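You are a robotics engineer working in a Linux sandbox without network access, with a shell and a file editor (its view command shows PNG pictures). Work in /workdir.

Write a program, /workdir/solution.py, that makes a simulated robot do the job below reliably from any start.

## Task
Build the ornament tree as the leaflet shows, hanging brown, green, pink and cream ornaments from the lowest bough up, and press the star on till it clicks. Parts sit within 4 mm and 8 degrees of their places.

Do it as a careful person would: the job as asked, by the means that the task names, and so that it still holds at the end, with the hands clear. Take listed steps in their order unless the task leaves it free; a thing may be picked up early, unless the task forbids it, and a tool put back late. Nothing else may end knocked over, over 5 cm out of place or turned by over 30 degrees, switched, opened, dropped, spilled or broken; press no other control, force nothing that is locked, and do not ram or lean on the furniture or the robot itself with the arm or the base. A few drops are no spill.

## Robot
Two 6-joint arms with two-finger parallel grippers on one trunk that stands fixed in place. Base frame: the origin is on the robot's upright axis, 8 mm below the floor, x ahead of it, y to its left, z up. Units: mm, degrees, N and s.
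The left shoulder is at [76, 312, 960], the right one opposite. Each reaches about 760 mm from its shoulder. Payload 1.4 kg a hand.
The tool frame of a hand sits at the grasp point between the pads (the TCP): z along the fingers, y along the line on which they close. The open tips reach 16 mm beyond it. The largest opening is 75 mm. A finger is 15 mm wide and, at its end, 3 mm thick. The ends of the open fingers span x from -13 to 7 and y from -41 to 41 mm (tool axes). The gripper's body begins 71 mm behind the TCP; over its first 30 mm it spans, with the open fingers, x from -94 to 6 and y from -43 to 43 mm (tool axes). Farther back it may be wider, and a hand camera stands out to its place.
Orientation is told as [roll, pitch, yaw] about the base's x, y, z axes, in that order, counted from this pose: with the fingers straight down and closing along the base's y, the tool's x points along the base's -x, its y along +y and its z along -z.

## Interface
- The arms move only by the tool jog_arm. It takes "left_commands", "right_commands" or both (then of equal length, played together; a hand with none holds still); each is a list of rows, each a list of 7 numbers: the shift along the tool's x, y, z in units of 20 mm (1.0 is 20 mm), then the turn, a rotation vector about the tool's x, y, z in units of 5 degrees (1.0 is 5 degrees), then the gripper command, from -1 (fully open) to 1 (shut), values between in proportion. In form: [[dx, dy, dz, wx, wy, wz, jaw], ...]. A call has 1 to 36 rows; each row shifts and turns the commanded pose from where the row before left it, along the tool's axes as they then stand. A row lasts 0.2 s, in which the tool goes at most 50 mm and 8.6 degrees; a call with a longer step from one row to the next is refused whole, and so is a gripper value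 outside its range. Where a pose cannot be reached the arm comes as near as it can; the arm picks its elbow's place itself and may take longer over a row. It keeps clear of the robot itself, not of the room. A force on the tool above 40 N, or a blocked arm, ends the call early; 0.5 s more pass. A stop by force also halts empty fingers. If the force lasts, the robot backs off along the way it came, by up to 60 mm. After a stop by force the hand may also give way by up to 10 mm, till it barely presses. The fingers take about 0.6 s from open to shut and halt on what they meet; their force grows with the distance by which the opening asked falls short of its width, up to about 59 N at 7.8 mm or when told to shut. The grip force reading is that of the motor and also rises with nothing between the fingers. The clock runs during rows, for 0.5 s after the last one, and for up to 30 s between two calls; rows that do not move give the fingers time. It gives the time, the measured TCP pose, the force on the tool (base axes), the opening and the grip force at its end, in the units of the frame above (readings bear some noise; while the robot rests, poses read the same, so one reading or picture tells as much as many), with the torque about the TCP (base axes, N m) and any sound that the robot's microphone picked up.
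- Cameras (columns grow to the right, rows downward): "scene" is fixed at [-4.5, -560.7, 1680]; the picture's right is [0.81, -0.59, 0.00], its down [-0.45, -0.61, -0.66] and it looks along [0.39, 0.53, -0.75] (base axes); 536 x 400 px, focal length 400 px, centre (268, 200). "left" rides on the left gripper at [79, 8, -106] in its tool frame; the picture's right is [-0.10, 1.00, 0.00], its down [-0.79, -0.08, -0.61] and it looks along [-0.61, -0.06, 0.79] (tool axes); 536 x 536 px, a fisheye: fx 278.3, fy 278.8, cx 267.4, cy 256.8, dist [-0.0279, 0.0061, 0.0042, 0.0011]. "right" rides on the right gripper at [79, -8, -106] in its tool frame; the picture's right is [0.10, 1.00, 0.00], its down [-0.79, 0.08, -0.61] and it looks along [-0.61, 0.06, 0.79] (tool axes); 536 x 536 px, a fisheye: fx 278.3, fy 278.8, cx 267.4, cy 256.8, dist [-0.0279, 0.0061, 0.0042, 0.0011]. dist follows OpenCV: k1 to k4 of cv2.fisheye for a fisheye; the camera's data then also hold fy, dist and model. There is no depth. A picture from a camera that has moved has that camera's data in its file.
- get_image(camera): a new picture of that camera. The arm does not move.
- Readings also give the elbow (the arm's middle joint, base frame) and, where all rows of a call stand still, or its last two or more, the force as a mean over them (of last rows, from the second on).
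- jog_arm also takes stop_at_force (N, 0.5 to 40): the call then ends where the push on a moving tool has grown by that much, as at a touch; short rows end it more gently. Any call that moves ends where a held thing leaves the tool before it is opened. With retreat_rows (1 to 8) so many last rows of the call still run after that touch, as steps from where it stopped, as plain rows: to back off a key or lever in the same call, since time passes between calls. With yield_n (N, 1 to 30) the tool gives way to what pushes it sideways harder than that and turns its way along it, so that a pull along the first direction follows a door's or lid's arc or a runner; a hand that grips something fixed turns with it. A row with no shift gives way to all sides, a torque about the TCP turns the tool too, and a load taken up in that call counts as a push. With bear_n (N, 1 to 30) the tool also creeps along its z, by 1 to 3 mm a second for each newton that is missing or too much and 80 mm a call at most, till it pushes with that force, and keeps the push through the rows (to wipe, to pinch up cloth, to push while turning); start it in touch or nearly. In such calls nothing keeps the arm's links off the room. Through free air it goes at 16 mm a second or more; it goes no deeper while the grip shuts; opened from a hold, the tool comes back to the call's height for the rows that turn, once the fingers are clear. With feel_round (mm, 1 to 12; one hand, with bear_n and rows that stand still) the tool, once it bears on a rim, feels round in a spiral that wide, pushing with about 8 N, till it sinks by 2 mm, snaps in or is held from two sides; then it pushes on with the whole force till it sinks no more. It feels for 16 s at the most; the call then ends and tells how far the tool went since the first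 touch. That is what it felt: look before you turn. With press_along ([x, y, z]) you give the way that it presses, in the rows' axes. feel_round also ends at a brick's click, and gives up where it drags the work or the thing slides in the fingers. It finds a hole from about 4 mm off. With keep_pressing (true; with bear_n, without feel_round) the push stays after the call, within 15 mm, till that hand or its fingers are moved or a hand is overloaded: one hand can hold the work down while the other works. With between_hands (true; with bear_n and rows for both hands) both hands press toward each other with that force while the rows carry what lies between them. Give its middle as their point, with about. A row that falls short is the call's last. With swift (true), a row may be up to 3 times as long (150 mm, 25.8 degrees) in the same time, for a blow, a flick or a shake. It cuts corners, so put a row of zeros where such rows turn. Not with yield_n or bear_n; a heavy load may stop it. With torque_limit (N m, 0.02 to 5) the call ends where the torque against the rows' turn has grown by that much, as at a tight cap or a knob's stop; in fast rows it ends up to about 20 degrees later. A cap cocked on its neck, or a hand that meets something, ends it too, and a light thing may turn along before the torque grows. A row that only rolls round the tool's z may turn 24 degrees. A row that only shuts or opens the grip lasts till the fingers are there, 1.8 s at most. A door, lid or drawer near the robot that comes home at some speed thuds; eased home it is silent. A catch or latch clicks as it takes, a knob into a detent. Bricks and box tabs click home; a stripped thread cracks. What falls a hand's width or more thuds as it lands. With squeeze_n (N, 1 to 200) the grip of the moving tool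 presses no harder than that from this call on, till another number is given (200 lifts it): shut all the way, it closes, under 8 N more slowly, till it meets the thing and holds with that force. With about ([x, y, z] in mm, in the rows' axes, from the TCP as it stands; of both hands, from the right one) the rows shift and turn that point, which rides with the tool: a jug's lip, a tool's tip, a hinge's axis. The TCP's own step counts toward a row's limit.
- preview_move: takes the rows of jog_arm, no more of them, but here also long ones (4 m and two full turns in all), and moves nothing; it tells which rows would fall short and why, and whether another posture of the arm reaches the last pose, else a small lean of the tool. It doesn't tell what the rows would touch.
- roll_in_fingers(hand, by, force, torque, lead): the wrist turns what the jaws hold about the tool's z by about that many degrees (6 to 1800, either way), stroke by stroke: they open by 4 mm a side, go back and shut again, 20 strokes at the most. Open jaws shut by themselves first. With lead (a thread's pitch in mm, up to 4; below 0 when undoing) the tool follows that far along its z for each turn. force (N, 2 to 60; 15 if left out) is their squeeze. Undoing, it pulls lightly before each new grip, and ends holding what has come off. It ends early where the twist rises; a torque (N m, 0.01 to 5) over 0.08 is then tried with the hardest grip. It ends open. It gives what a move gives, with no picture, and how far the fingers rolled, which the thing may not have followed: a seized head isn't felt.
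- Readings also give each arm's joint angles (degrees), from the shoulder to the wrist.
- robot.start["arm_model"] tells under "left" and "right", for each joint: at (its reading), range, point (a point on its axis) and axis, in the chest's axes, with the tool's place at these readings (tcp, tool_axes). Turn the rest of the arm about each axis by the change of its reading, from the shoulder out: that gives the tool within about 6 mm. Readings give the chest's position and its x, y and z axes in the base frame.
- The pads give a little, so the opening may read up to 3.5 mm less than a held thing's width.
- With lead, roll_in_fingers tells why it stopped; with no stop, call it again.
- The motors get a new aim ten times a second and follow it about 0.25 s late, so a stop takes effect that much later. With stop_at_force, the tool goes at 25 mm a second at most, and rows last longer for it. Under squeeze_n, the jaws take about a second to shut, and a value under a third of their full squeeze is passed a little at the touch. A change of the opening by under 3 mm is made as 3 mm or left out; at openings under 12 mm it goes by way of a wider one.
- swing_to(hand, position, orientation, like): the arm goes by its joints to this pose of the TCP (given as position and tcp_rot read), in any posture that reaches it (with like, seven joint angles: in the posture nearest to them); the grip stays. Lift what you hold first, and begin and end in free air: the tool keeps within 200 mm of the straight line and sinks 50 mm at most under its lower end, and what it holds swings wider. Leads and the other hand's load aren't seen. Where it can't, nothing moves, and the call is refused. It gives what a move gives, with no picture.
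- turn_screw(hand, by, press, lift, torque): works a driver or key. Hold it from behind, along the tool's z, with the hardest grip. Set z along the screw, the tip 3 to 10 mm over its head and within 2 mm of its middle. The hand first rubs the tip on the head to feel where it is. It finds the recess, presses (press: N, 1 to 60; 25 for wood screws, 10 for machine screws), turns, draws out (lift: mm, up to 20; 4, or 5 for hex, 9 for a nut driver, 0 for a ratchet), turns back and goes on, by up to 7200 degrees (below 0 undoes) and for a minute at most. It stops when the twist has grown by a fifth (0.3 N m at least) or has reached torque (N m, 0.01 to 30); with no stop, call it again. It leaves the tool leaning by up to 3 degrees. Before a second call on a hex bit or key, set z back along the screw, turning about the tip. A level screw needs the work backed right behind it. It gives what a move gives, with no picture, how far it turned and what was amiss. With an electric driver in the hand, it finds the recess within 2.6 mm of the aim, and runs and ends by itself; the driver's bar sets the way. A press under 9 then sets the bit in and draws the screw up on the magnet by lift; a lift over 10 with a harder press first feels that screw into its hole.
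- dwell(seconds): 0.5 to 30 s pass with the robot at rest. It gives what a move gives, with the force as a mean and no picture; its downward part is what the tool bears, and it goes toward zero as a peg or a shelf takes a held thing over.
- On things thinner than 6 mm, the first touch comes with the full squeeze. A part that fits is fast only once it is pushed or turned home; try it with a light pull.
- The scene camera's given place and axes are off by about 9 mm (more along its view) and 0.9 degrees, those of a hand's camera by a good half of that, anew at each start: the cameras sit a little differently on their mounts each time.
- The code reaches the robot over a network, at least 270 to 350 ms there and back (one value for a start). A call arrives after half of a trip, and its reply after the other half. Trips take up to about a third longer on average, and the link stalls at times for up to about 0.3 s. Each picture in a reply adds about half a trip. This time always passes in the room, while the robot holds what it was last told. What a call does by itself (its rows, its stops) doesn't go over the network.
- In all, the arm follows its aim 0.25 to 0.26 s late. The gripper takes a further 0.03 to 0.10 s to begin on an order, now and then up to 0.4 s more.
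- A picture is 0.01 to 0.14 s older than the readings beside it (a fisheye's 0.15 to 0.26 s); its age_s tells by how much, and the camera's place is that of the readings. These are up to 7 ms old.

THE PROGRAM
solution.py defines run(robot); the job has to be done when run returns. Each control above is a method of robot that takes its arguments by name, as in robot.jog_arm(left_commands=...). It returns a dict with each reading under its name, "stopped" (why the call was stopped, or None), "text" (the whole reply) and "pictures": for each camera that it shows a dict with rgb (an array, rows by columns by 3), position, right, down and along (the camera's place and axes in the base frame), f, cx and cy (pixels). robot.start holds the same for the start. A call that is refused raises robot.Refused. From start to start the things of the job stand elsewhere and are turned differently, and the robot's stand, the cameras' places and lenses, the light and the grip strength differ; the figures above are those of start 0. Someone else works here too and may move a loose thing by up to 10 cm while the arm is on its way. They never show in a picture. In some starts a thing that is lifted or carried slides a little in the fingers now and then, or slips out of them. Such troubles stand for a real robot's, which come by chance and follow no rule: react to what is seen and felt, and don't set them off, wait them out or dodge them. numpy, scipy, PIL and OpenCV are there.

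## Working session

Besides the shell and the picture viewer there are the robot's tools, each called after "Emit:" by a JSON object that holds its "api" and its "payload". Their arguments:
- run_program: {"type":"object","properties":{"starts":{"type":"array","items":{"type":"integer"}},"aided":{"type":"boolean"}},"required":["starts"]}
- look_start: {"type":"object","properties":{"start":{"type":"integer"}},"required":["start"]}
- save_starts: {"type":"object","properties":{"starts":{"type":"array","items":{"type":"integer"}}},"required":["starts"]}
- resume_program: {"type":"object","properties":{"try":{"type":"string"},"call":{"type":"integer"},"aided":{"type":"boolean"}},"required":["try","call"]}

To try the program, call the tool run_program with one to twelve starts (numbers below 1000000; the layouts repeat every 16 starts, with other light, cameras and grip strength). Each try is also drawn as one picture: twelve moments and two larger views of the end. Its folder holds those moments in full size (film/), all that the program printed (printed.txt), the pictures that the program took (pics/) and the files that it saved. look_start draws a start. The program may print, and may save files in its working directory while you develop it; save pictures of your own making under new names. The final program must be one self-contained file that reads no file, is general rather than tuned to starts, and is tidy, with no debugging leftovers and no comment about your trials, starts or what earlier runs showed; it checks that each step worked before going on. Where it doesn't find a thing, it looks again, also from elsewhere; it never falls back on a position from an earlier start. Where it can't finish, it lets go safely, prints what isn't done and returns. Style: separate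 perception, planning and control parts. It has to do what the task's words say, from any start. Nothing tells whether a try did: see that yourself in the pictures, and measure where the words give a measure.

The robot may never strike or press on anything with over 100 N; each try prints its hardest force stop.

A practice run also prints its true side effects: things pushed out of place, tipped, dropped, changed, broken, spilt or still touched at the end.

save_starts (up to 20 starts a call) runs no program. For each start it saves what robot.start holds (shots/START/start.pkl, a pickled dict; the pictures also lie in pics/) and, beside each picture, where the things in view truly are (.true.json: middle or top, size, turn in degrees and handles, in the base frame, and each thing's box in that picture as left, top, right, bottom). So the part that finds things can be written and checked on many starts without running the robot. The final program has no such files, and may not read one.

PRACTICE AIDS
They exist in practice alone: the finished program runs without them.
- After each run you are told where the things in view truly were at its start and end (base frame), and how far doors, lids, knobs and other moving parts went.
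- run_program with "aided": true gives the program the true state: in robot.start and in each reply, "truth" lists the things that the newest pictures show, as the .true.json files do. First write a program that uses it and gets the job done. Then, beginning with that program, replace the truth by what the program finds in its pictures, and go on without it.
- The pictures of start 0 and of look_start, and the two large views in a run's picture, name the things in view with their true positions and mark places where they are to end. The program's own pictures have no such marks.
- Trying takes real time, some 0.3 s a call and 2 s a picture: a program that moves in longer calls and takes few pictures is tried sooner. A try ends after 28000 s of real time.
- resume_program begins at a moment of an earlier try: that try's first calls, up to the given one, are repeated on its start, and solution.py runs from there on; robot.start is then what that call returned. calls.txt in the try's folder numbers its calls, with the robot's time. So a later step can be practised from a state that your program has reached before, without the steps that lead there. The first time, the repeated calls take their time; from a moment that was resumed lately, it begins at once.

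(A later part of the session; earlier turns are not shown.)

```bash
cd /workdir && cat dm.py; sed -n 100,222p runs/023_start25/log.txt | cut -c1-170
```

```text
# dm.py RUN start:i,j,k start:...
import sys,glob,cv2,numpy as np
fs=[f'runs/{sys.argv[1]}_start{a.split(":")[0]}/d{int(k):03d}.png' for a in sys.argv[2:] for k in a.split(':')[1].split(',')]
t=[im[:,k:k+300] for im in map(cv2.imread,fs) for k in range(0,im.shape[1],300)][:30];n=min(6,len(t));t+=[0*t[0]]*(-len(t)%n)
cv2.imwrite('v/d.png',np.vstack([np.hstack(t[k:k+n]) for k in range(0,len(t),n)]))
shot 7 square_up 0.79 wood0.83 walnut0.77
   rivals [0.8  0.8  0.79 0.79] [-1.5  5.3 -2.  -0.6 -0.  -0.4]
===== longest bough 262.0 99 14:26:33
  298 l n24  [604.7 368.  849.8] lead [-0.6  0.8  0.2  0.   0.3  0.4] F [ 2.  0. -0.] w 74.9 
  302 l n11  [585.4 385.4 817.5] lead [-0.7  0.4 -0.3  0.3  0.1  0.3] F [-0.  0.  0.] w 74.9 
shot 8 examine 0.65 fir0.64 wire0.61 hole0.78
   rivals [0.65 0.32 0.67 0.35 0.67 0.39 0.65 0.35] [  -0.4    0.8   -1.2  -27.9 -169.1    1.5]
PICK 1 -11.2 0 [-16.  -2.  -8.] [ 0.    0.97 -0.25] [0.19 0.24 0.95]
  307 l n1  [585.  385.5 815.9] lead [-0.3  0.3  1.3  0.3 -0.  -0. ] F [ 2.  1. -0.] w 38.0 
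  314 l n33  [573.5 306.2 816.4] lead [ 0.6  0.1  1.7  0.2  0.  -0. ] F [-0.  0. -1.] w 38.0 
shot 9 take 0.64 fir0.66 wire0.65 hole0.39
   rivals [0.59] [ 1.2 -2.5  1.8  0.1 -1.1  0.1]
  317 l n6  [577.9 303.5 775.8] lead [-1.4 -0.  -0.5  0.2  0.   0.2] F [ 2. -1.  1.] w 38.0 
  318 l n1  [575.4 303.3 771.8] lead [-0.3  0.1  1.9  0.1 -0.2  0.5] F [1. 0. 0.] w 38.0 
  319 l n1  [576.2 302.5 773.2] lead [-0.7  0.9  1.7 -0.1  0.   0.3] F [-1. -1. -0.] w 38.0 
  321 l n1 {'squeeze_n': 200} [575.4 303.5 773.8] lead [ 0.1 -0.1  1.1 -0.2 -0.1  0.2] F [2. 0. 0.] w 25.0 
  323 l n7  [574.3 303.6 818.9] lead [-0.3  0.2  1.8  0.1 -0.3  0.1] F [ 2.  0. -3.] w 25.0 
PASS -6.1 [31.  4. -0.] [ 0. -0. -1.] [ 0.53 -0.85  0.  ]
   trip 3 0 top 1080.0 load
  330 l n30  [415.6 -74.7 982.4] lead [ 1.2 -2.   2.5 -0.2 -0.4 -0.1] F [ 1. -1.  0.] w 25.0 
  332 r n1  [ 216.1 -435.8 1100.5] lead [-0.4  2.8  2.1  0.2  0.1  0.1] F [ 0. -0. -0.] w 29.9 
  336 r n16  [ 495.7 -114.6 1011.7] lead [-0.3  2.3  1.5  0.1  0.2  0.1] F [-1. -0.  1.] w 29.9 
   rivals [0.54 0.54 0.55 0.12 0.16] [ -0.2   1.2   0.9 -11.8  -7.7  -2.7]
   rivals [0.54] [-0.   0.   0.  -0.1 -0.  -0. ]
shot 10 hand_over 0.69 fir0.76 wire0.23 hole0.46 | 0.60 grey0.62
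   inhand [  1.    0.2  -1.5 -14.4   0.3  -2. ] discord [ 0.5 -2.9  1.7]
  343 r n17  [ 441.7  -86.3 1017.6] lead [ 0.1  2.4  2.3 -0.2 -0.5  0.4] F [3. 0. 1.] w 29.9 
shot 11 hand_over 0.77 fir0.82 wire0.35 hole0.35 | 0.76 grey0.78
   inhand [ 0.  -0.   0.   1.1  0.4  0.3] discord [ 0.1  0.3 -2.6]
  346 r n6  [458.9 -55.3 995.8] lead [ 0.5  1.4 -0.4 -0.2 -0.4  0. ] F [ 0. -0. -0.] w 29.9 
  348 r n1  [459.7 -56.  994.7] lead [-0.1  1.4 -1.2 -0.3 -0.2 -0.1] F [1. 0. 1.] w 29.9 
  349 r n1  [459.1 -55.8 992.4] lead [ 0.2  1.  -0.  -0.3 -0.1 -0.3] F [-0. -0.  1.] w 29.9 
  350 r n1 {'squeeze_n': 200} [459.3 -55.5 991.9] lead [ 0.   0.8  0.6 -0.3 -0.1  0. ] F [-1.  0.  1.] w 11.2 
  351 l n1  [414.8 -75.2 983. ] lead [ 2.  -1.5  1.9 -0.1 -0.2 -0.2] F [ 1. -1. -1.] w 38.0 
  355 l n14  [ 343.8   -9.2 1028.2] lead [ 0.5 -0.9  0.2  0.4  0.3  0.2] F [ 1. -1.  0.] w 38.0 
ROUTE right 0.0
  362 l n30  [ 223.4  434.4 1101.7] lead [-0.8 -2.9  1.  -0.2  0.   0.3] F [-1.  0.  0.] w 38.0 
   trip 3 0 top 1059.0 load
  368 r n27  [ 478.8   55.7 1008.1] lead [-0.4  1.6  1.7 -0.1  0.  -0.1] F [-1. -1. -1.] w 10.9 
  373 l n18  [ 430.     3.9 1095.6] lead [ 1.9 -3.4 -0.3  0.   0.1  0. ] F [-0.  1. -1.] w 38.0 
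   rivals [0.63 0.63 0.62 0.12 0.12] [ 0.5  1.4 -0.4  1.4  1.  -0.4]
   rivals [0.63] [ 0.1 -0.  -0.5  0.9  0.8 -0. ]
shot 12 aim_at 0.78 fir0.85 wire0.15 hole0.81 | 0.88 wood0.89 walnut0.78 | 0.66 grey0.68
   inhand [-1.1 -0.1  0.1  1.2  0.  -0.5] discord [ 2.5  4.8 -1.1]
   limb 0.85 [-0.1 -0.2  0.   0.  -0.   0.1]
HOVER [ 0.4  3.2 -0.2  1.   1.2  0.2]
  377 r n2  [ 478.5   58.1 1006.1] lead [ 0.4  2.2  3.4  0.1 -0.  -0.1] F [ 1. -2. -1.] w 10.9 
shot 13 aim_at 0.79 fir0.86 wire0.19 hole0.80 | 0.89 wood0.92 walnut0.76 | 0.68 grey0.70
   inhand [ 0.2 -0.1 -0.2  0.6 -0.2 -0.3] discord [-0.6  0.4  1.5]
   limb 0.86 [-0.3 -0.2  0.1  0.  -0.   0. ]
HOVER [ 0.4  0.3  2.1  0.5  0.5 -0.2]
  381 r n2  [ 479.2   58.8 1003.3] lead [ 0.   1.9  0.5  0.2  0.1 -0.2] F [-1. -2. -0.] w 10.9 
  382 r n1  [ 479.    58.6 1000.6] lead [-0.   1.9  1.  -0.2  0.1 -0.1] F [-0. -1. -1.] w 10.9 
  384 r n5  [478.3  58.5 984.1] lead [-1.2  1.9  1.4 -0.2 -0.   0.1] F [-1. -1.  1.] w 10.9 
  391 r n33  [479.3  58.6 968.6] lead [-0.3  1.9  0.1 -0.1  0.   0.1] F [0. 1. 0.] w 11.2 
shot 14 aim_at 0.75 fir0.88 wire0.22 hole0.04 | 0.82 wood0.86 walnut0.69 | 0.61 grey0.64
   inhand [-0.   0.4 -0.4 -2.5  0.7  1.4] discord [ 2.  -1.4 -0.3]
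   limb 0.78 [ 0.3 -0.1  0.1 -0.   0.1 -0.3]
ENTRY [ -0.4  -0.9 -11.5   1.7   2.3  -0.2]
  395 r n1  [479.7  58.9 968.3] lead [-0.7  1.5  0.4 -0.2  0.   0.1] F [-2. -2. -0.] w 19.2 
  401 r n25 {'squeeze_n': 5, 'stop_at_force': 12} [479.1  60.3 828.5] lead [ 0.1  0.1  2.  -0.1  0.  -0.2] F [-2. -3.  2.] w 19.0 
SEAT [-0.1  1.8  3.  -0.1  0.   0.1]
  403 r n1  [479.3  59.5 828.2] lead [-0.   0.9  2.3 -0.  -0.1 -0.2] F [ 0.  1. -0.] w 22.9 
  406 r n10  [407.6  81.6 830.5] lead [-0.3  0.8  1.4 -0.4  0.1 -0.3] F [ 2.  3. -2.] w 22.9 
   trip 4 1 top 1101.0 
  415 r n36  [ 317.6 -695.4 1009.2] lead [-0.2  0.2  3.4  0.1 -0.3  0.1] F [-2.  2. -1.] w 22.9 
  418 r n12  [ 215.6 -432.2 1098.5] lead [ 0.8 -0.1  4.3 -0.3  0.1  0.3] F [-1.  0. -1.] w 22.9 
   trip 3 0 top 1096.0 
  422 l n12  [375.4  27.6 894.6] lead [-0.2 -1.7 -0.2  0.4  0.1  0.4] F [-2.  2. -0.] w 38.0 
   trip 3 0 top 950.0 
  426 l n16  [433.  -35.7 899.7] lead [ 2.  -1.8  0.8 -0.1 -0.1  0.3] F [-2.  4.  0.] w 38.0 
   limb 0.86 [ 0.1  0.1  0.  -0.   0.  -0.2]
shot 15 confirm 0.68 fir0.73 wire0.43 | 0.86 wood0.90 walnut0.84
   rivals [0.61 0.59 0.59 0.43 0.39] [ -0.7  -0.2  -0.5 -16.3 -14.    0.1]
CONFIRM [ -0.7   0.3  -0.5 -21.5   0.1   0.1]
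===== brown ball 426.4 114 14:29:20
   trip 3 0 top 1348.0 
  436 l n33  [ 222.4  432.2 1102.9] lead [ 1.7 -1.6  0.5 -0.1  0.4  0.2] F [-0. -1. -1.] w 38.0 
  441 r n22  [ 340.3 -117.9  866.3] lead [-0.6 -0.1  2.3 -0.2  0.1  0.1] F [2. 1. 1.] w 22.9 
  444 r n8  [273.1 -71.2 839.1] lead [-0.5 -1.   2.5 -0.5  0.1 -0.2] F [-1. -2.  0.] w 22.9 
shot 16 examine 0.56 brown0.73 wood0.52 wire0.35
   rivals [0.54 0.54 0.42 0.54 0.54 0.54 0.42 0.43] [  1.7   3.   -2.5   2.3   0.7 178.2]
PICK -1 -1.2 0 [-2. -1.  4.] [-0.18  0.98  0.07] [ 0.41  0.14 -0.9 ]
  449 r n1  [272.5 -71.  838.5] lead [ 0.  -1.2  3.1 -0.3  0.2 -0.2] F [-0. -0.  0.] w 55.1 
   trip 3 0 top 838.0 
  453 r n15  [ 318.5 -173.2  821.3] lead [-0.4  0.   1.8  0.1  0.2  0.3] F [-0. -0.  2.] w 55.1 
shot 17 take 0.80 brown0.77 wood0.57 wire0.88
   rivals [0.75] [ 1.7 -2.   3.1 -1.2  0.7  0.9]
  456 r n6  [ 317.4 -171.   778.1] lead [-0.9 -1.4  1.9 -0.1 -0.  -0. ] F [-0. -1.  1.] w 55.1 
  457 r n1  [ 317.3 -172.1  777.6] lead [-1.  -1.2  2.3 -0.3 -0.2 -0.1] F [1. 0. 0.] w 55.1 
  459 r n1 {'squeeze_n': 4} [ 317.2 -172.   777.5] lead [-0.9 -1.3  2.4 -0.3 -0.2 -0.2] F [-0. -0. -0.] w 40.0 
  461 r n7  [ 319.8 -175.6  820.7] lead [-0.3  0.5  3.5  0.1 -0.   0.2] F [-1.  1. -2.] w 40.0 
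ROUTE right 0.0
  464 r n8  [352.8 -56.4 796.6] lead [-0.2  0.9  2.8  0.2 -0.2 -0.4] F [-0. -1.  2.] w 40.0 
  471 l n33  [342.8  24.1 961.3] lead [ 0.3 -2.1  0.6 -0.1 -0.  -0.1] F [0. 1. 1.] w 38.0 
   rivals [0.6  0.6  0.36 0.54 0.37] [-0.2 -0.5  0.5 -4.   1.8 -7.4]
   rivals [0.6  0.55 0.56 0.61] [ 0.  -0.1  0.   0.1 -0.1 -0.5]
shot 18 aim_at 0.62 brown0.73 wood0.43 wire0.56 | 0.74 walnut0.69 wood0.81 | 0.42 fir0.50 wire0.20 | 0.46 grey0.47
   inhand [ 0.2 -0.1 -0.4  3.7  5.6  5.2] discord [ 2.6  4.4 -0.2]
   limb 0.74 [-0.2 -0.1 -0.1  0.  -0.1 -0. ]
   limb 0.54 [ 0.5 -0.1 -0.1 -0.5  0.6 -0.5]
HOVER [-0.9  3.3  0.2  5.1 -2.1  4.7]
  476 r n3  [350.9 -52.6 796.5] lead [ 0.7  0.5  3.1  0.2 -0.2  0.1] F [ 1.  2. -0.] w 40.0 
shot 19 aim_at 0.56 brown0.57 wood0.57 wire0.54 | 0.74 wood0.79 walnut0.70 | 0.37 fir0.40 wire0.29 | 0.55 grey0.57
   inhand [ 0.1  0.1 -0.1  0.3 -0.7  0.9] discord [ 1.8 -1.  -1.4]
   limb 0.75 [-0.2 -0.1 -0.   0.  -0.1  0. ]
   limb 0.58 [ 0.3  0.1  0.3 -0.4  0.3  0.1]
HOVER [ 3.  -1.1 -1.7 -0.5 -0.7  1.6]
  480 r n6  [372.  -38.7 791.9] lead [ 1.4  1.4  2.  -0.1  0.1  0. ] F [-1. -1.  1.] w 40.0 
  482 r n5  [374.3 -36.5 777.4] lead [ 0.5  0.7  3.4 -0.3  0.  -0. ] F [-3. -3.  1.] w 40.0 
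  484 r n1  [375.7 -35.8 777.6] lead [-0.9 -0.   3.2 -0.3  0.2  0. ] F [-0. -1.  0.] w 55.1 
  487 r n14  [354.8 -83.6 866. ] lead [-0.1 -0.8  3.2  0.2 -0.   0.3] F [-2. -1. -2.] w 55.1 
  494 l n31  [ 223.5  432.6 1101.1] lead [-1.1 -2.2  2.2 -0.   0.3  0.2] F [0. 0. 2.] w 38.0 
  496 r n7  [358.3 -80.1 884.9] lead [-0.3  0.1  2.6  0.  -0.3 -0. ] F [ 1.  1. -0.] w 55.1 
  500 r n9  [432.8 -50.6 856. ] lead [-0.4  0.1  2.7 -0.1  0.1  0. ] F [-5. -2. -0.] w 55.1 
   limb 0.73 [ 0.2  0.5 -0.1  0.  -0.  -0. ]
   limb 0.52 [-0.3  0.  -0.6 -0.   0.3 -0.4]
shot 20 confirm 0.10 brown0.01 wood0.00 wire0.22 | 0.72 wood0.79 walnut0.69 | 0.65 fir0.77 wire0.15
   rivals [0.08 0.08 0.08] [ 4.2  1.2  2.7  8.5 -0.3 49.7]
CONFIRM [ 3.9 -1.8  2.7  6.3 -5.8 49.7]
Trying again: the brown ball is not in its place.
  507 r n22  [ 217.8 -433.7 1099. ] lead [-1.5  0.6  5.   0.1  0.1 -0.3] F [ 1.  1. -3.] w 55.1 
  510 l n13  [ 427.4  169.2 1027.5] lead [ 0.9 -2.3  0.8 -0.   0.   0.1] F [-1.  0.  0.] w 38.0 
```

```bash
cd /workdir && grep -n "^shot" runs/023_start31/log.txt | sed -n 9,24p | cut -c1-120; python3 dm.py 023 25:8,9,10,11,12,15,18; cat src/e_kit.py | sed -n 1,152p
```

```text
105:shot 8 aim_at 0.90 walnut0.94 hole0.66 | 0.96 wood0.96 walnut0.95 | 0.75 grey0.76
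117:shot 9 confirm 0.91 walnut0.92 | 0.47 wood0.76 walnut0.30
124:shot 10 square_up 0.85 wood0.87 walnut0.84
130:shot 11 examine 0.66 fir0.58 wire0.84 hole0.85
135:shot 12 take 0.68 fir0.72 wire0.35
148:shot 13 hand_over 0.65 fir0.74 wire0.14 hole0.91 | 0.83 grey0.85
153:shot 14 hand_over 0.71 fir0.78 wire0.26 | 0.78 grey0.79
169:shot 15 aim_at 0.75 fir0.80 wire0.13 hole0.85 | 0.89 wood0.93 walnut0.74 | 0.72 grey0.74
174:shot 16 aim_at 0.73 fir0.80 wire0.11 hole0.86 | 0.89 wood0.95 walnut0.73 | 0.71 grey0.74
179:shot 17 aim_at 0.72 fir0.80 wire0.13 hole0.85 | 0.87 wood0.93 walnut0.70 | 0.73 grey0.75
187:shot 18 aim_at 0.71 fir0.81 wire0.26 hole0.54 | 0.84 wood0.89 walnut0.70 | 0.70 grey0.72
202:shot 19 confirm 0.75 fir0.82 wire0.48 | 0.88 wood0.94 walnut0.84
211:shot 20 examine 0.71 brown0.69 wood0.66 wire0.73
219:shot 21 take 0.75 brown0.75 wood0.55 wire0.78
232:shot 22 aim_at 0.64 brown0.49 wood0.48 wire0.78 | 0.50 wood0.75 walnut0.49 | 0.39 fir0.49 wire0.18 | 0.71 grey0.73
238:shot 23 aim_at 0.72 brown0.66 wood0.56 wire0.79 | 0.55 walnut0.56 | 0.51 fir0.72 wire0.18 | 0.77 grey0.79
# =============================================================================
# Perception: the kit
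# =============================================================================

POST, PIN, DISC, DOME, BOARD, RAIL = 225.0, 16.0, 16.0, 5.5, 18.0, 8.0
ORNAMENT, RING_HEIGHT, RING_RADIUS = 44.0, 42.0, 12.0
# A hook's root, dip and tip, from the end of the bough.
HOOK = np.array([[0, 0, 4.4], [13.4, 0, -1], [27, 0, 7]])
STAR_TUBE = 44.0
# How far a bough can turn and tip on the post.
PLAY, TIPPING = 3.0, 2.4
SEAT, SEAT_ROWS, SEAT_COLUMNS = 8.0, (-111, -37, 37, 111), (90, 10)
BOARD_HALF = (141.0, 136.0, BOARD / 2)
LEAFLET = (430.0, 330.0)


def circle(radius, count=24):
    return radius * rotation(np.linspace(0, 360, count + 1)[:, None] * EZ)[:, :, 0]


def lathe(*profile):
    return np.concatenate([circle(1.005 * radius) + height * EZ for radius, height in profile])


def globe(radius, height=0.0):
    return lathe(*((radius * np.cos(a), height + radius * np.sin(a)) for a in np.radians(np.linspace(-89, 89, 9))))


def mirrored(*corners):
    return np.array([np.multiply(c, signs) for c in corners for signs in itertools.product((1.0, -1.0), repeat=3)])


def square_holes(height):
    rims = mirrored((5.2, 5.2, height - 1.2))
    return [rims[::2], rims[1::2]]


def drum(radius, low, high, rounding=0.0):
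    return Block(frame([0, 0, (low + high) / 2]), np.subtract([radius, radius, (high - low) / 2], rounding), rounding, True)


def spread_out(points, count):
    chosen, away = [], norm(points)
    for _ in range(count):
        chosen.append(points[away.argmax()])
        away = np.minimum(away, norm(points - chosen[-1])) if len(chosen) > 1 else norm(points - chosen[0])
    return np.array(chosen)


def leaning(tilts, spins):
    return turn(EY, tilts)[:, None] @ turn(EZ, spins)


@dataclass(eq=False)
class Kind:
    """A kind of part, in a frame that stands upright on the finished tree."""

    name: str
    family: str
    shape: Shape
    blocks: list
    spheres: np.ndarray
    alike: np.ndarray
    rests: np.ndarray
    height: float = 0.0

    @property
    def material(self):
        return self.shape.solids[0].material

    @property
    def turned(self):
        """Whether only its square hole tells how it is spun."""
        return self.family in ("trunk", "bead")

    @property
    def lookalikes(self):
        """Turns that leave the outline much the same."""
        if self.family == "bough":
            return turn(EX, [0, 90, 180, 270])
        return turn(EZ, {"ornament": [0, 45, 90, -45], "star": [0]}.get(self.family, [0, 30, -30]))

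    @cached_property
    def corners(self):
        return np.concatenate([solid.corners for solid in self.shape.solids] + list(self.shape.wires))

    @cached_property
    def probes(self):
        """Points within the part, by the material that they should show, and points just outside it."""
        random, inside = np.random.default_rng(0), {}
        points = random.uniform(self.corners.min(0) - 8, self.corners.max(0) + 8, (8000, 3))
        depths = [(points @ solid.planes[:, :3].T + solid.planes[:, 3]).max(1) for solid in self.shape.solids]
        for material in dict.fromkeys(solid.material for solid in self.shape.solids):
            depth = np.min([d for d, solid in zip(depths, self.shape.solids) if solid.material == material], 0)
            inside[material] = spread_out(points[(depth < -1.5) & (depth > -6)], 60 if material == self.material else 10)
        if self.shape.wires:
            inside["wire"] = np.concatenate([along_line(wire, 4)[0] for wire in self.shape.wires])
        return inside, spread_out(points[abs(np.min(depths, 0) - 4) < 1.5], 90)

    def lowest(self, pose):
        return apply(pose, self.corners)[..., 2].min(-1)


def bough(name, length):
    hooks = [(HOOK + length * EX) * [sign, 1, 1] for sign in (1, -1)]
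    shape = Shape([Solid("fir", mirrored((16, 12, 5.8), (length, 5.5, 5.8)))], hooks, square_holes(6.3))
    blocks = [Block(frame(), (16 + share * (length - 16), 14 - 6.5 * share, 6)) for share in (0.25, 0.5, 0.75, 1)]
    spheres = [(x, 0, 0, 7) for x in np.linspace(-length - 21, length + 21, int(length / 5) + 5)]
    return Kind(name, "bough", shape, blocks + [Block(frame(3 * EZ), (length + 28, 1, 5))], np.array(spheres),
                turn(EZ, [0, 180]), leaning((0, 90, 180), [90]), 12.0)


def ornament(name, material, body):
    ring = circle(RING_RADIUS, 32)[:, ::-1] + RING_HEIGHT * EZ
    blocks = [Block(frame(), radius=22), Block(frame(25 * EZ), radius=6),
              drum(13, -1.5, 1.5).carried(frame(RING_HEIGHT * EZ) @ turn(EY, 90))]
    spheres = np.array([(0, 0, 0, 22), (0, 0, 25, 6), *((*point, 2) for point in ring[:-1:4])])
    return Kind(name, "ornament", Shape([Solid(material, body), Solid("wood", globe(5.7, 25))], [ring]), blocks, spheres,
                turn(EZ, [0, 180]), leaning((0, 35, 70, 101, 124), range(0, 180, 15)))


def star():
    kite = np.array([(x, y, z) for y in (4.9, -4.9) for x, z in ((0, 30), (8.2, 11.3), (-8.2, 11.3), (0, -14))])
    solids = [Solid("gold", apply(turn(EY, 72 * k), kite)) for k in range(5)]
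    solids.append(Solid("gold", lathe((4.8, -8), (9.9, -20), (9.9, -STAR_TUBE))))
    points = [turn(EY, 72 * k) @ frame(19 * EZ) for k in range(5)]
    blocks = [drum(10, -STAR_TUBE, -10), Block(frame(), (12, 5, 12)), *(Block(pose, (0, 0, 7), 5) for pose in points)]
    spheres = [(0, 0, -35, 10.5), (0, 0, -22, 10), (0, 0, 0, 8), *((*apply(pose, 5 * EZ), 6) for pose in points)]
    return Kind("star", "star", Shape(solids, holes=[circle(3.7) - (STAR_TUBE - 1) * EZ]), blocks, np.array(spheres),
                turn(EZ, [0, 180]), leaning((55, 75, 95, 115), (55, 75, 90, 90, 105, 125)))


QUARTERS = turn(EZ, [0, 90, 180, 270])
STAND = Shape([Solid("wood", mirrored((5, 5, POST / 2)) - POST / 2 * EZ), Solid("wood", lathe((3.45, 0), (3.45, PIN))),
               Solid("walnut", lathe((22, DOME - POST), (77, -POST), (80, -POST - 3), (80, -POST - 12)))],
              creases=list(apply(QUARTERS, np.array([[5, 5, -POST], [5, 5, -3]]))))
STAND_BLOCKS = [drum(7, -POST, PIN), drum(80, -POST - DISC, -POST), drum(55, -POST, DOME - POST)]
TRUNK = Kind("trunk", "trunk", Shape([Solid("walnut", lathe((19, -32.5), (13.9, 32.5)))], holes=square_holes(32.5)),
             [drum(19, -32.5, -10), drum(17.3, -10, 10), drum(15.8, 10, 32.5)],
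             np.array([(0, 0, -15, 19), (0, 0, 0, 17), (0, 0, 18, 16.0)]), QUARTERS, leaning((0, 94.5, 180), range(0, 90, 10)), 65.0)
BARREL = lathe(*((r, sign * z) for sign in (1, -1) for r, z in ((15.4, 0), (14.9, 6), (13.4, 12), (10.2, 17.6))))
BEAD = Kind("bead", "bead", Shape([Solid("wood", BARREL)], holes=square_holes(17.5)), [drum(15.5, -17.5, 17.5, 6)],
            np.array([(0, 0, 3, 15.5), (0, 0, -3, 15.5)]), np.concatenate([QUARTERS, QUARTERS @ turn(EX, 180)]),
            leaning((0, 90), range(0, 90, 10)), 35.0)
BOUGHS = [bough("longest bough", 97), bough("long bough", 79), bough("short bough", 59), bough("shortest bough", 41)]
DROP = lathe((1, -22), (14.3, -14), (21.4, -5), (20.8, 3), (12.7, 12), (1, 21))
ORNAMENTS = [ornament("brown ball", "brown", globe(21.7)), ornament("green ball", "green", globe(21.7)),
             ornament("pink drop", "pink", DROP), ornament("cream drop", "cream", DROP)]
STAR = star()
KIT = {STAR: 1, BEAD: 3, **dict.fromkeys(BOUGHS, 1), TRUNK: 1, **dict.fromkeys(ORNAMENTS[::-1], 2)}
```

View /workdir/v/d.png

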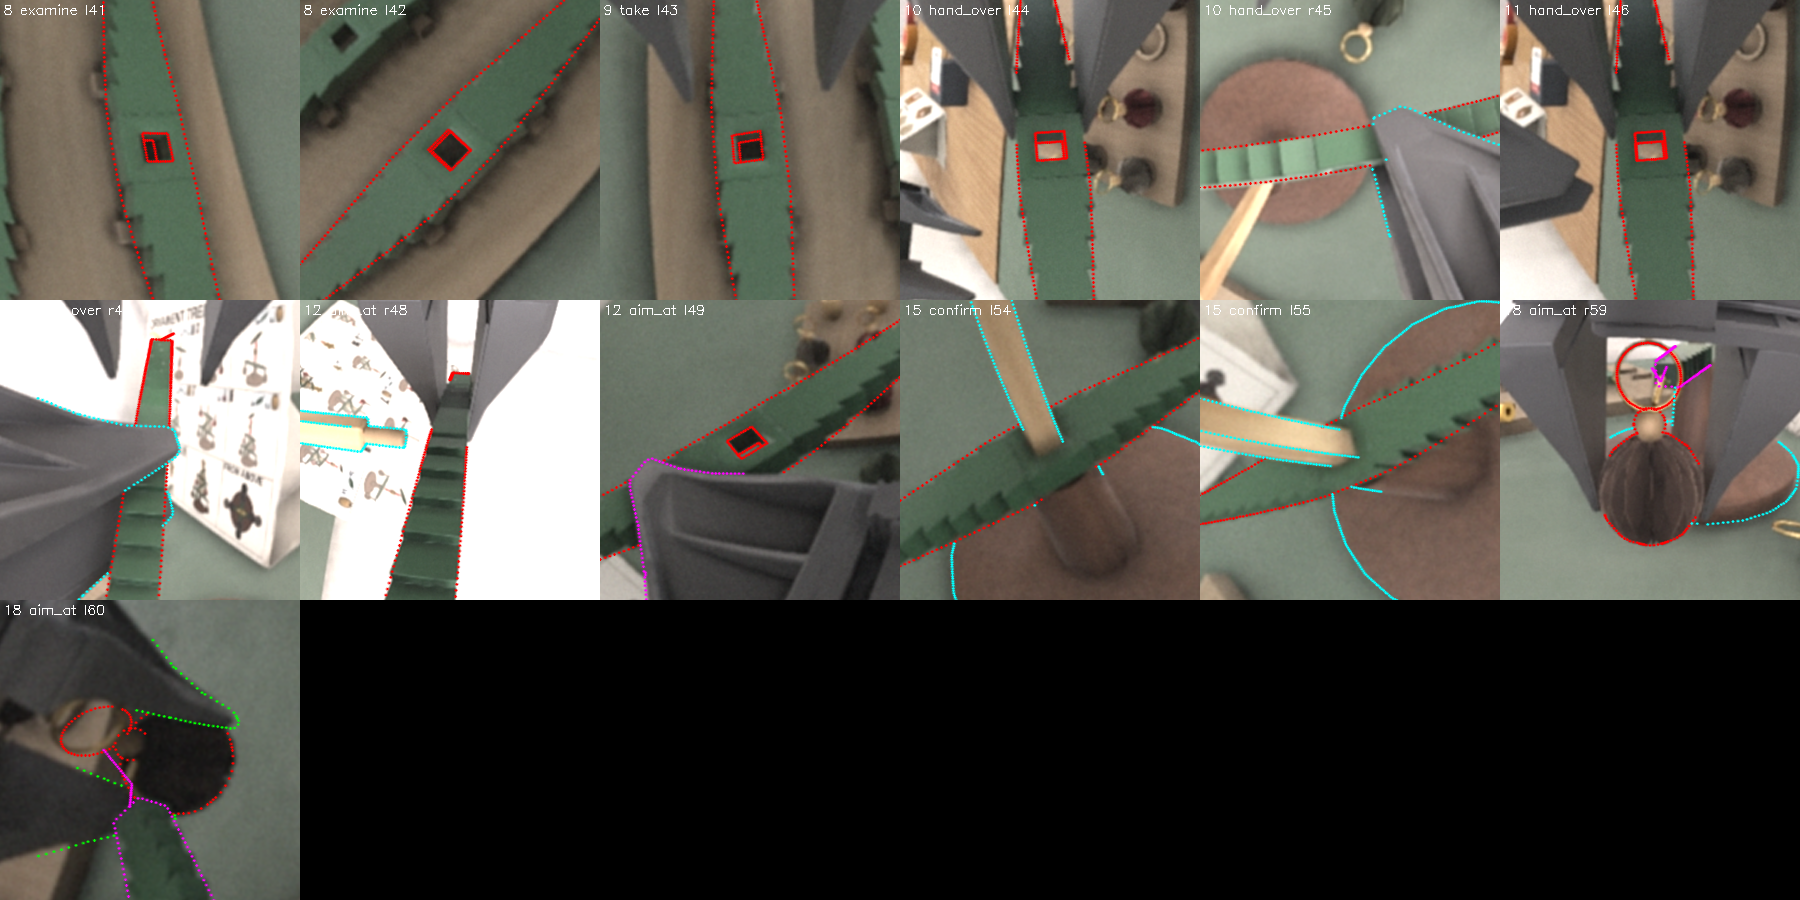

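```bash
cd /workdir && cat src/g_world.py src/o_scout.py
```

```text
FAINT, SEEN, CLEAR = 0.3, 0.42, 0.6


@dataclass(eq=False)
class Part:
    kind: Kind
    pose: np.ndarray
    refusals: int = 0
    spin_known: bool = True

    @property
    def place(self):
        return self.pose[:3, 3]

    @property
    def blocks(self):
        return [block.carried(self.pose) for block in self.kind.blocks]


def without_holes(shape):
    return Shape(shape.solids, shape.wires)


def squeezed(load, opening):
    """A held part's shape; paper gives way between the fingers."""
    shape = load.kind.shape
    if load.kind.family != "ornament":
        return shape
    (body, cap), closing = shape.solids, load.pose[1, :3]
    corners = body.corners - (1 - opening / ORNAMENT) * np.outer(body.corners @ closing, closing)
    return replace(shape, solids=[Solid(body.material, corners), cap])


def slips(load, pictures):
    """Poses (tool frame) that a part may have slipped into: it turns most easily about the line on which the fingers close."""
    kind, tool, random = load.kind, pictures[0].tool, np.random.default_rng(0)
    if kind.turned:
        return turn(EY, [15, -15, 32, -32, 55, -55, 80, -80]) @ load.pose
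    poses = nudged(frame(), random.normal(0, (3, 0, 3, 10, 40, 10), (3000, 6))) @ load.pose
    if kind.family == "ornament":
        poses = poses @ turn(EZ, random.uniform(-90, 90, len(poses)))
    match = (RingMatch if kind.family == "ornament" else ColourMatch)(kind, pictures)
    return inverse(tool) @ match.breed(tool @ poses, [0.3, 0.3, 0.3, 1, 1, 1], 4)


def fit_load(load, spot, pictures, others=(), unsure=False):
    """Fits a part that is gripped at a spot, with other guesses, to the holding hand's picture and the other hand's.

    Gives the pictures as placed in the holder's reckoning, and the guesses at the part and the hand.
    """
    kind, tool, hand, shape = load.kind, pictures[0].tool, hand_screen(pictures[0]), squeezed(load, pictures[0].opening)

    def centred(pose, spread):
        return Guess(shape, tool @ frame(-apply(pose, spot) * EY) @ pose, spread, tool[:3, :3], shade=0.2)

    def best_of(poses):
        rivals = [centred(pose, (4, 0.7, 4, 12, 12, 12)) for pose in poses]
        best_fit(rivals, pictures, 9, (EXACT, STEADY), [hand, *others])
        slides = norm([apply(inverse(tool) @ rival.pose, spot) for rival in rivals] - apply(load.pose, spot))
        scores = [rival.evidence for rival in rivals] - (slides / 4) ** 2 + 3 * (np.arange(len(rivals)) == 0)
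        return inverse(tool) @ rivals[scores.argmax()].pose

    pose = load.pose
    if unsure:
        pictures = fit([hand], pictures, 8, (EXACT, OTHER_ARM), [Guess(shape, tool @ pose), *others])
        pose = best_of([pose, *slips(load, pictures)])
        pose = best_of(pose @ kind.lookalikes[:1 if kind.family == "bough" else None])
    held = centred(pose, (2, 1, 2, 3, 6, 3))
    views = fit([held, *others, hand], pictures, 8 if unsure else 6, (EXACT, OTHER_ARM))
    if held.support < SEEN:
        raise Setback(f"the {kind.name} is not to be seen in the fingers")
    pose = inverse(tool) @ held.pose
    if kind.turned and held.seen.get("hole", 0) < SEEN:
        pose[:3, :3] = axes_along(pose[:3, 2], load.pose[:3, 0])
    else:
        load.spin_known |= unsure
    load.pose = pose
    return views, [held, hand]


class World:
    """What is known of the table: furniture, stand, loose parts, and by step the parts built in (stand frame)."""

    def __init__(self, pictures, cloud, stand):
        self.stand, self.height, self.built, self.mirages = stand, stand[2, 3] - POST - DISC, {}, []
        self.table = find_table(pictures, self.height)
        depth, width, top = self.table.half
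        room = [box((-900, width + 30, -300), (900, width + 300, 1200)),
                box((depth + 30, -900, -300), (depth + 300, 900, 1200)),
                box((-depth, -width - 600, 0), (depth, -width, top + 30)),
                box((-depth, -width - 600, 0), (depth, -width - 100, top + 160))]
        self.leaflet = find_leaflet(cloud, self.table, self.height)
        self.fixtures = [self.table, self.leaflet, *(block.carried(self.table.pose) for block in room)]
        self.take_stock(pictures)

    def take_stock(self, pictures):
        """Finds the boards and all loose parts afresh."""
        self.boards, self.loose = find_boards(pictures, self.table, self.height), []
        self.boards += [drum(24, 0, BOARD / 2 + SEAT).carried(self.boards[1].pose @ frame([x, y, 0]))
                        for x, y in itertools.product(SEAT_ROWS, SEAT_COLUMNS)]
        for kind in KIT:
            for merit, part in self.suspects(kind, pictures, self.missing(kind) + 1) if self.missing(kind) else ():
                if merit > SEEN and self.missing(kind) and self.vacant(part.place):
                    self.loose.append(part)

    def missing(self, kind):
        return KIT[kind] - sum(part.kind is kind for part in self.loose + self.tree)

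    def vacant(self, place):
        return all(norm(place - part.place) > 24 for part in self.loose + self.tree)

    def floors(self, kind):
        return self.height + np.array([0, BOARD] + [BOARD + RAIL] * (kind.family == "bough"))

    def suspects(self, kind, pictures, count):
        """(merit, part) for what might be parts of a kind that are not known yet, the likeliest first."""
        taken = [replace(block, radius=block.radius + 3) for part in self.loose + self.tree for block in part.blocks]
        taken += [drum(92 if kind is TRUNK else 14, -POST - DISC, 0).carried(self.stand), replace(self.leaflet, radius=25)]
        found = find_parts(kind, pictures, self.table, self.floors(kind), taken, 6 if kind.family == "bough" else count)
        parts = [(merit, Part(kind, guess.pose)) for merit, guess in found]
        return [(merit, part) for merit, part in parts if merit > (CLEAR if self.disproved(part) > 1 else 0.2)]

    def disproved(self, part):
        """How often a close look has found no such part in this place."""
        return sum(mirage.kind is part.kind and norm(mirage.place - part.place) < 20 for mirage in self.mirages)

    def examine(self, part, pictures):
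        """Takes a loose part's pose from close pictures, or forgets it; tells whether it is still there."""
        kind = part.kind
        _, found = settle(kind, pictures, part.place, self.floors(kind))
        starts = [part.pose] + ([found.pose] if found else [])
        best = best_fit([Guess(kind.shape, start @ twin, (5, 5, 4, 8, 8, 15)) for start in starts for twin in kind.lookalikes],
                        pictures, 5)
        if best.merit > SEEN:
            stands = abs(best.pose[2, 2]) > 0.995
            part.pose = upright(best.pose) if stands else best.pose
            part.spin_known = not kind.turned or stands and best.seen.get("hole", 0) > SEEN
        else:
            self.loose.remove(part)
            self.mirages.append(part)
        return best.merit > SEEN

    def square_up(self, pictures):
        """Takes the place and turn of the square post from close pictures; tells whether it is still there."""
        shape = self.tree_guess().shape
        yaws = range(-80, 91, 10) if shape.wires else (0, 22, 45, -22)
        best = best_fit([Guess(shape, self.stand @ turn(EZ, yaw), (8, 8, 4, 0.5, 0.5, 20)) for yaw in yaws], pictures, 10, ROAMING)
        if best.merit > CLEAR:
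            twins = best.pose @ QUARTERS[::1 + bool(shape.wires)]
            self.stand = upright(twins[np.argmax(twins[:, :3, 0] @ self.stand[:3, 0])])
        return best.merit > CLEAR

    def tree_guess(self, without=None):
        solids, wires = list(STAND.solids), []
        for part in self.built.values():
            if part is not without:
                hangs = part.kind.family == "ornament"
                solids += [Solid("" if hangs else s.material, apply(part.pose, s.corners)) for s in part.kind.shape.solids]
                wires += [apply(part.pose, wire) for wire in part.kind.shape.wires if not hangs]
        return Guess(replace(STAND, solids=solids, wires=wires), self.stand, (5, 5, 3, 0.4, 0.4, 1.5 if wires else 0.2))

    def scaffold(self, step):
        """Guesses at the tree and, apart from it, at the bough that a step's ornament goes on."""
        limb = self.built.get(step.limb)
        boughs = [Guess(without_holes(limb.kind.shape), self.stand @ limb.pose, (4, 4, 3, 2, 2, 2))] if limb else []
        return [self.tree_guess(limb), *boughs]

    def anchor(self, step):
        """The frame in which a step's way counts: that of the stand, but for the play of an ornament's bough."""
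        return self.stand @ self.built[step.limb].pose @ inverse(step.limb.way[-1]) if step.limb else self.stand

    def adopt(self, step, scaffold, pictures, screens):
        """Takes over the poses of a fitted scaffold, after trying the post a width aside and the bough tipped either way."""
        rivals = [replace(scaffold[0], pose=scaffold[0].pose @ frame(6.5 * aside)) for aside in (0 * EX, EX, -EX, EY, -EY)]
        tree = scaffold[0] = best_fit(rivals, pictures, 4, screens=[*scaffold[1:], *screens])
        limb = self.built.get(step.limb)
        if limb:
            pose = tree.pose @ upright(limb.pose)
            rivals = [Guess(scaffold[1].shape, pose @ turn(EY, tilt), (0.7, 0.7, 1, 0.7, 2, 2), pose[:3, :3], shade=0.1)
                      for tilt in (0, TIPPING, -TIPPING)]
            scaffold[1] = best_fit(rivals, pictures, 6, screens=[tree, *screens])
        if scaffold[-1].merit < SEEN:
            raise Setback(f"the place of the {step.kind.name} is not to be seen")
        self.stand = upright(tree.pose)
        if limb:
            limb.pose = inverse(self.stand) @ scaffold[1].pose

    def confirm(self, step, pictures):
        """Counts a step's part as built in if the pictures show it in its place."""
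        kind, scaffold = step.kind, self.scaffold(step)
        screens = [Guess(kind.shape, self.anchor(step) @ step.way[-1])]
        pictures = fit(scaffold, pictures, 10, screens=screens)
        self.adopt(step, scaffold, pictures, screens)
        place = upright(inverse(self.stand) @ self.anchor(step) @ step.way[-1])
        yaws = {"bough": (0, 5, -5, 12, -12), "ornament": (0, 25, -25)}.get(kind.family, [0])
        rivals = [Guess(without_holes(kind.shape), self.stand @ place @ turn(EZ, yaw), (4, 4, 4, 4, 4, 10), shade=0.1)
                  for yaw in yaws]
        guess = best_fit(rivals, pictures, 7, screens=scaffold)
        pose = inverse(self.stand) @ guess.pose
        print('CONFIRM', twist_between(place, pose).round(1))
        if guess.merit > SEEN and norm((pose - place)[:3, 3]) < (12 if kind.family == "ornament" else 5):
            self.built[step] = Part(kind, place)
            if kind.family == "bough":
                swivel = bearing(pose[:3, 0]) - bearing(place[:3, 0])
                play = np.clip(wrap(swivel), -PLAY, PLAY)
                self.stand, self.built[step].pose = self.stand @ turn(EZ, swivel - play), place @ turn(EZ, play)
        return step in self.built

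    def bed(self, part):
        """What a loose part lies on, reckoned from the part itself."""
        level = part.kind.lowest(part.pose)
        on_rails = part.kind.family == "bough" and level > self.height + BOARD + 3
        floor = drum(130 if on_rails else 60, -20, 0).carried(frame([*part.place[:2], level - on_rails * (RAIL + 2)]))
        return [floor] + [box((-31, -17, -14), (31, 17, -6)).carried(part.pose)] * bool(on_rails)

    @property
    def tree(self):
        return [Part(part.kind, self.stand @ part.pose) for part in self.built.values()]

    def blocks(self, without=None):
        parts = [block for part in self.loose + self.tree if part is not without for block in part.blocks]
        return ROBOT_BODY + self.fixtures + self.boards + [block.carried(self.stand) for block in STAND_BLOCKS] + parts


# =============================================================================
# The job: looking
# =============================================================================

def telling_points(part):
    """The points of a part that tell most about how it is turned."""
    if part.kind.family == "ornament":
        return apply(part.pose, part.kind.shape.wires[0][:-1:8])
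    if part.kind.family == "star":
        return apply(part.pose, np.array([[0, 0, -STAR_TUBE], [0, 0, -30], [15, 0, 0], [-15, 0, 0]]))
    return apply(part.pose, part.kind.shape.holes[int(part.pose[2, 2] < 0)])


class Scout(Crew):
    """Takes the pictures that keep the knowledge of the table up to date."""

    def __init__(self, robot):
        super().__init__(robot)
        # The directions from which the held part has been seen, and how the two arms' reckonings differ there.
        self.views, self.discord = [], frame()

    def overview(self, jitter):
        """Pictures of the whole table, from postures that differ from the usual ones by up to the jitter."""
        pictures = []
        for arm in self.arms:
            self.go(arm, PARKED)
        for arm in self.arms:
            if not arm.load:
                arm.open_to(75)
                postures = SURVEY + self.random.uniform(-jitter, jitter, SURVEY.shape) * [1, 0.3, 0.3, 0.3, 1, 1]
                for joints in postures[arm.space(self.blocks()).clearance(postures) > 0]:
                    self.travel(arm, joints)
                    pictures.append(arm.picture())
                self.travel(arm, PARKED)
        return pictures

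    def survey(self, jitter):
        """Calibrates the arms and finds all that is on the table."""
        self.unfold()
        pictures = self.overview(jitter)
        models = {hand: ArmModel(hand) for hand in HANDS}
        calibration = Calibration(pictures, models)
        stand, views = find_stand(pictures)
        calibration.level(np.degrees(np.cross(EZ, stand[:3, 2])), views)
        self.world = World(pictures, calibration.cloud, find_stand(pictures)[0])
        for arm in self.arms:
            arm.model = models[arm.hand]
        for kind in KIT:
            self.follow_up(kind, pictures)

    def follow_up(self, kind, pictures):
        """Looks closely at whatever might be a missing part of a kind."""
        world = self.world
        for _, part in world.suspects(kind, pictures, 6)[:3] if world.missing(kind) > 0 else ():
            if world.missing(kind) and world.vacant(part.place):
                world.loose.append(part)
                self.examine(part)

    def two_views(self, part, points, slope, distance):
        def sloping(toward):
            return -abs(angle(toward, EZ) - slope) / 15

        arm = self.nearest(part.place)
        first = self.look(arm, points, sloping, part, distance)
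        seen = first.eye - part.place
        return [first, self.look(arm, points, lambda toward: sloping(toward) / 3 - abs(angle(toward, seen) - 45) / 12, part, distance)]

    def examine(self, part):
        return self.world.examine(part, self.two_views(part, np.vstack([telling_points(part), [part.place] * 2]), 20, 160))

    def find(self, kind):
        """A loose part of a kind, freshly examined; it is looked for anew if it is not where it was."""
        world = self.world
        for jitter in (0, 4, 12):
            if jitter:
                pictures = self.overview(jitter)
                world.take_stock(pictures)
                self.follow_up(kind, pictures)
            parts = [part for part in world.loose if part.kind is kind]
            if parts:
                part = min(parts, key=lambda part: (part.refusals, norm(part.place - world.stand[:3, 3])))
                if self.examine(part):
                    return part
        raise Setback(f"found no {kind.name}")

    def circle_post(self, distance):
        """Pictures of the post from four directions that differ in how they meet its faces."""
        points, bearings, pictures = apply(self.world.stand, np.array([[0, 0, 0], [0, 0, -50]])), [], []

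        def novelty(toward):
            apart = np.min([abs(wrap(bearing(toward) - seen, 90)) for seen in bearings], 0, initial=22)
            return apart / 8 - abs(toward[:, 2] - 0.35)

        for _ in range(4):
            pictures.append(self.look(self.nearest(points[0]), points, novelty, distance=distance))
            bearings.append(bearing(pictures[-1].eye - points[0]))
        return pictures

    def study_post(self):
        """Measures the stand from near by; it is looked for anew if it is not where it was."""
        world = self.world
        distance = 220 if len(world.built) > 1 else 140
        if not world.square_up(self.circle_post(distance)):
            world.stand = upright(find_stand(self.overview(4), world.tree_guess().shape)[0])
            if not world.square_up(self.circle_post(distance)):
                raise Setback("the post is not to be seen")

    def watch(self, arm, points=(), keep_off=()):
        """Turns the other camera on a held part, across the holding hand's view and unlike the views of it so far."""
        held = Part(arm.load.kind, arm.tool @ arm.load.pose)
        own, axis = unit(apply(arm.tool, CAMERA) - held.place), held.pose[:3, 2] * np.sign(held.pose[2, 2])
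        steep = {"trunk": 0.7, "bead": 0.7, "bough": 0.55}.get(held.kind.family, 0.35)

        def rate(toward):
            repeats = sum(np.exp(-(angle(toward @ held.pose[:3, :3], seen) / 25) ** 2) for seen in self.views)
            return -2 * (toward @ own) ** 2 - 12 * steep * (toward @ axis - steep) ** 2 - 2 * repeats

        other = self.other(arm)
        self.face(other, np.vstack([telling_points(held), *points]), rate, keep_off=keep_off)
        self.views.append(apply(inverse(held.pose) @ other.tool, CAMERA))
        self.discord = frame()

    def regard(self, arm, others=(), unsure=False):
        """Finds out with both cameras how a part lies in the fingers, and fits other guesses along with it."""
        own, other = arm.picture(), self.other(arm).picture()
        reckoned = other.pose
        other.move_to(self.discord @ reckoned)
        pictures, screens = fit_load(arm.load, arm.grasp.spot[0], [own, other], others, unsure)
        self.discord = pictures[1].pose @ inverse(reckoned)
        return pictures, screens

    def confirm(self, step):
        """Tells whether a step's part is in its place."""
        world = self.world
        part = Part(step.kind, world.stand @ step.way[-1])
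        world.loose.append(part)
        try:
            slope = {"bough": 40, "trunk": 80}.get(step.kind.family, 65)
            pictures = self.two_views(part, apply(part.pose, spread_out(step.kind.corners, 6)), slope, 190)
        finally:
            world.loose.remove(part)
        return world.confirm(step, pictures)

    def review(self):
        """Looks over the ornaments once more, and takes those that no longer hang off the list of built parts."""
        world, pictures = self.world, self.circle_post(260)
        for step in [step for step in world.built if step.kind.family == "ornament"]:
            del world.built[step]
            if not world.confirm(step, pictures):
                self.confirm(step)
```

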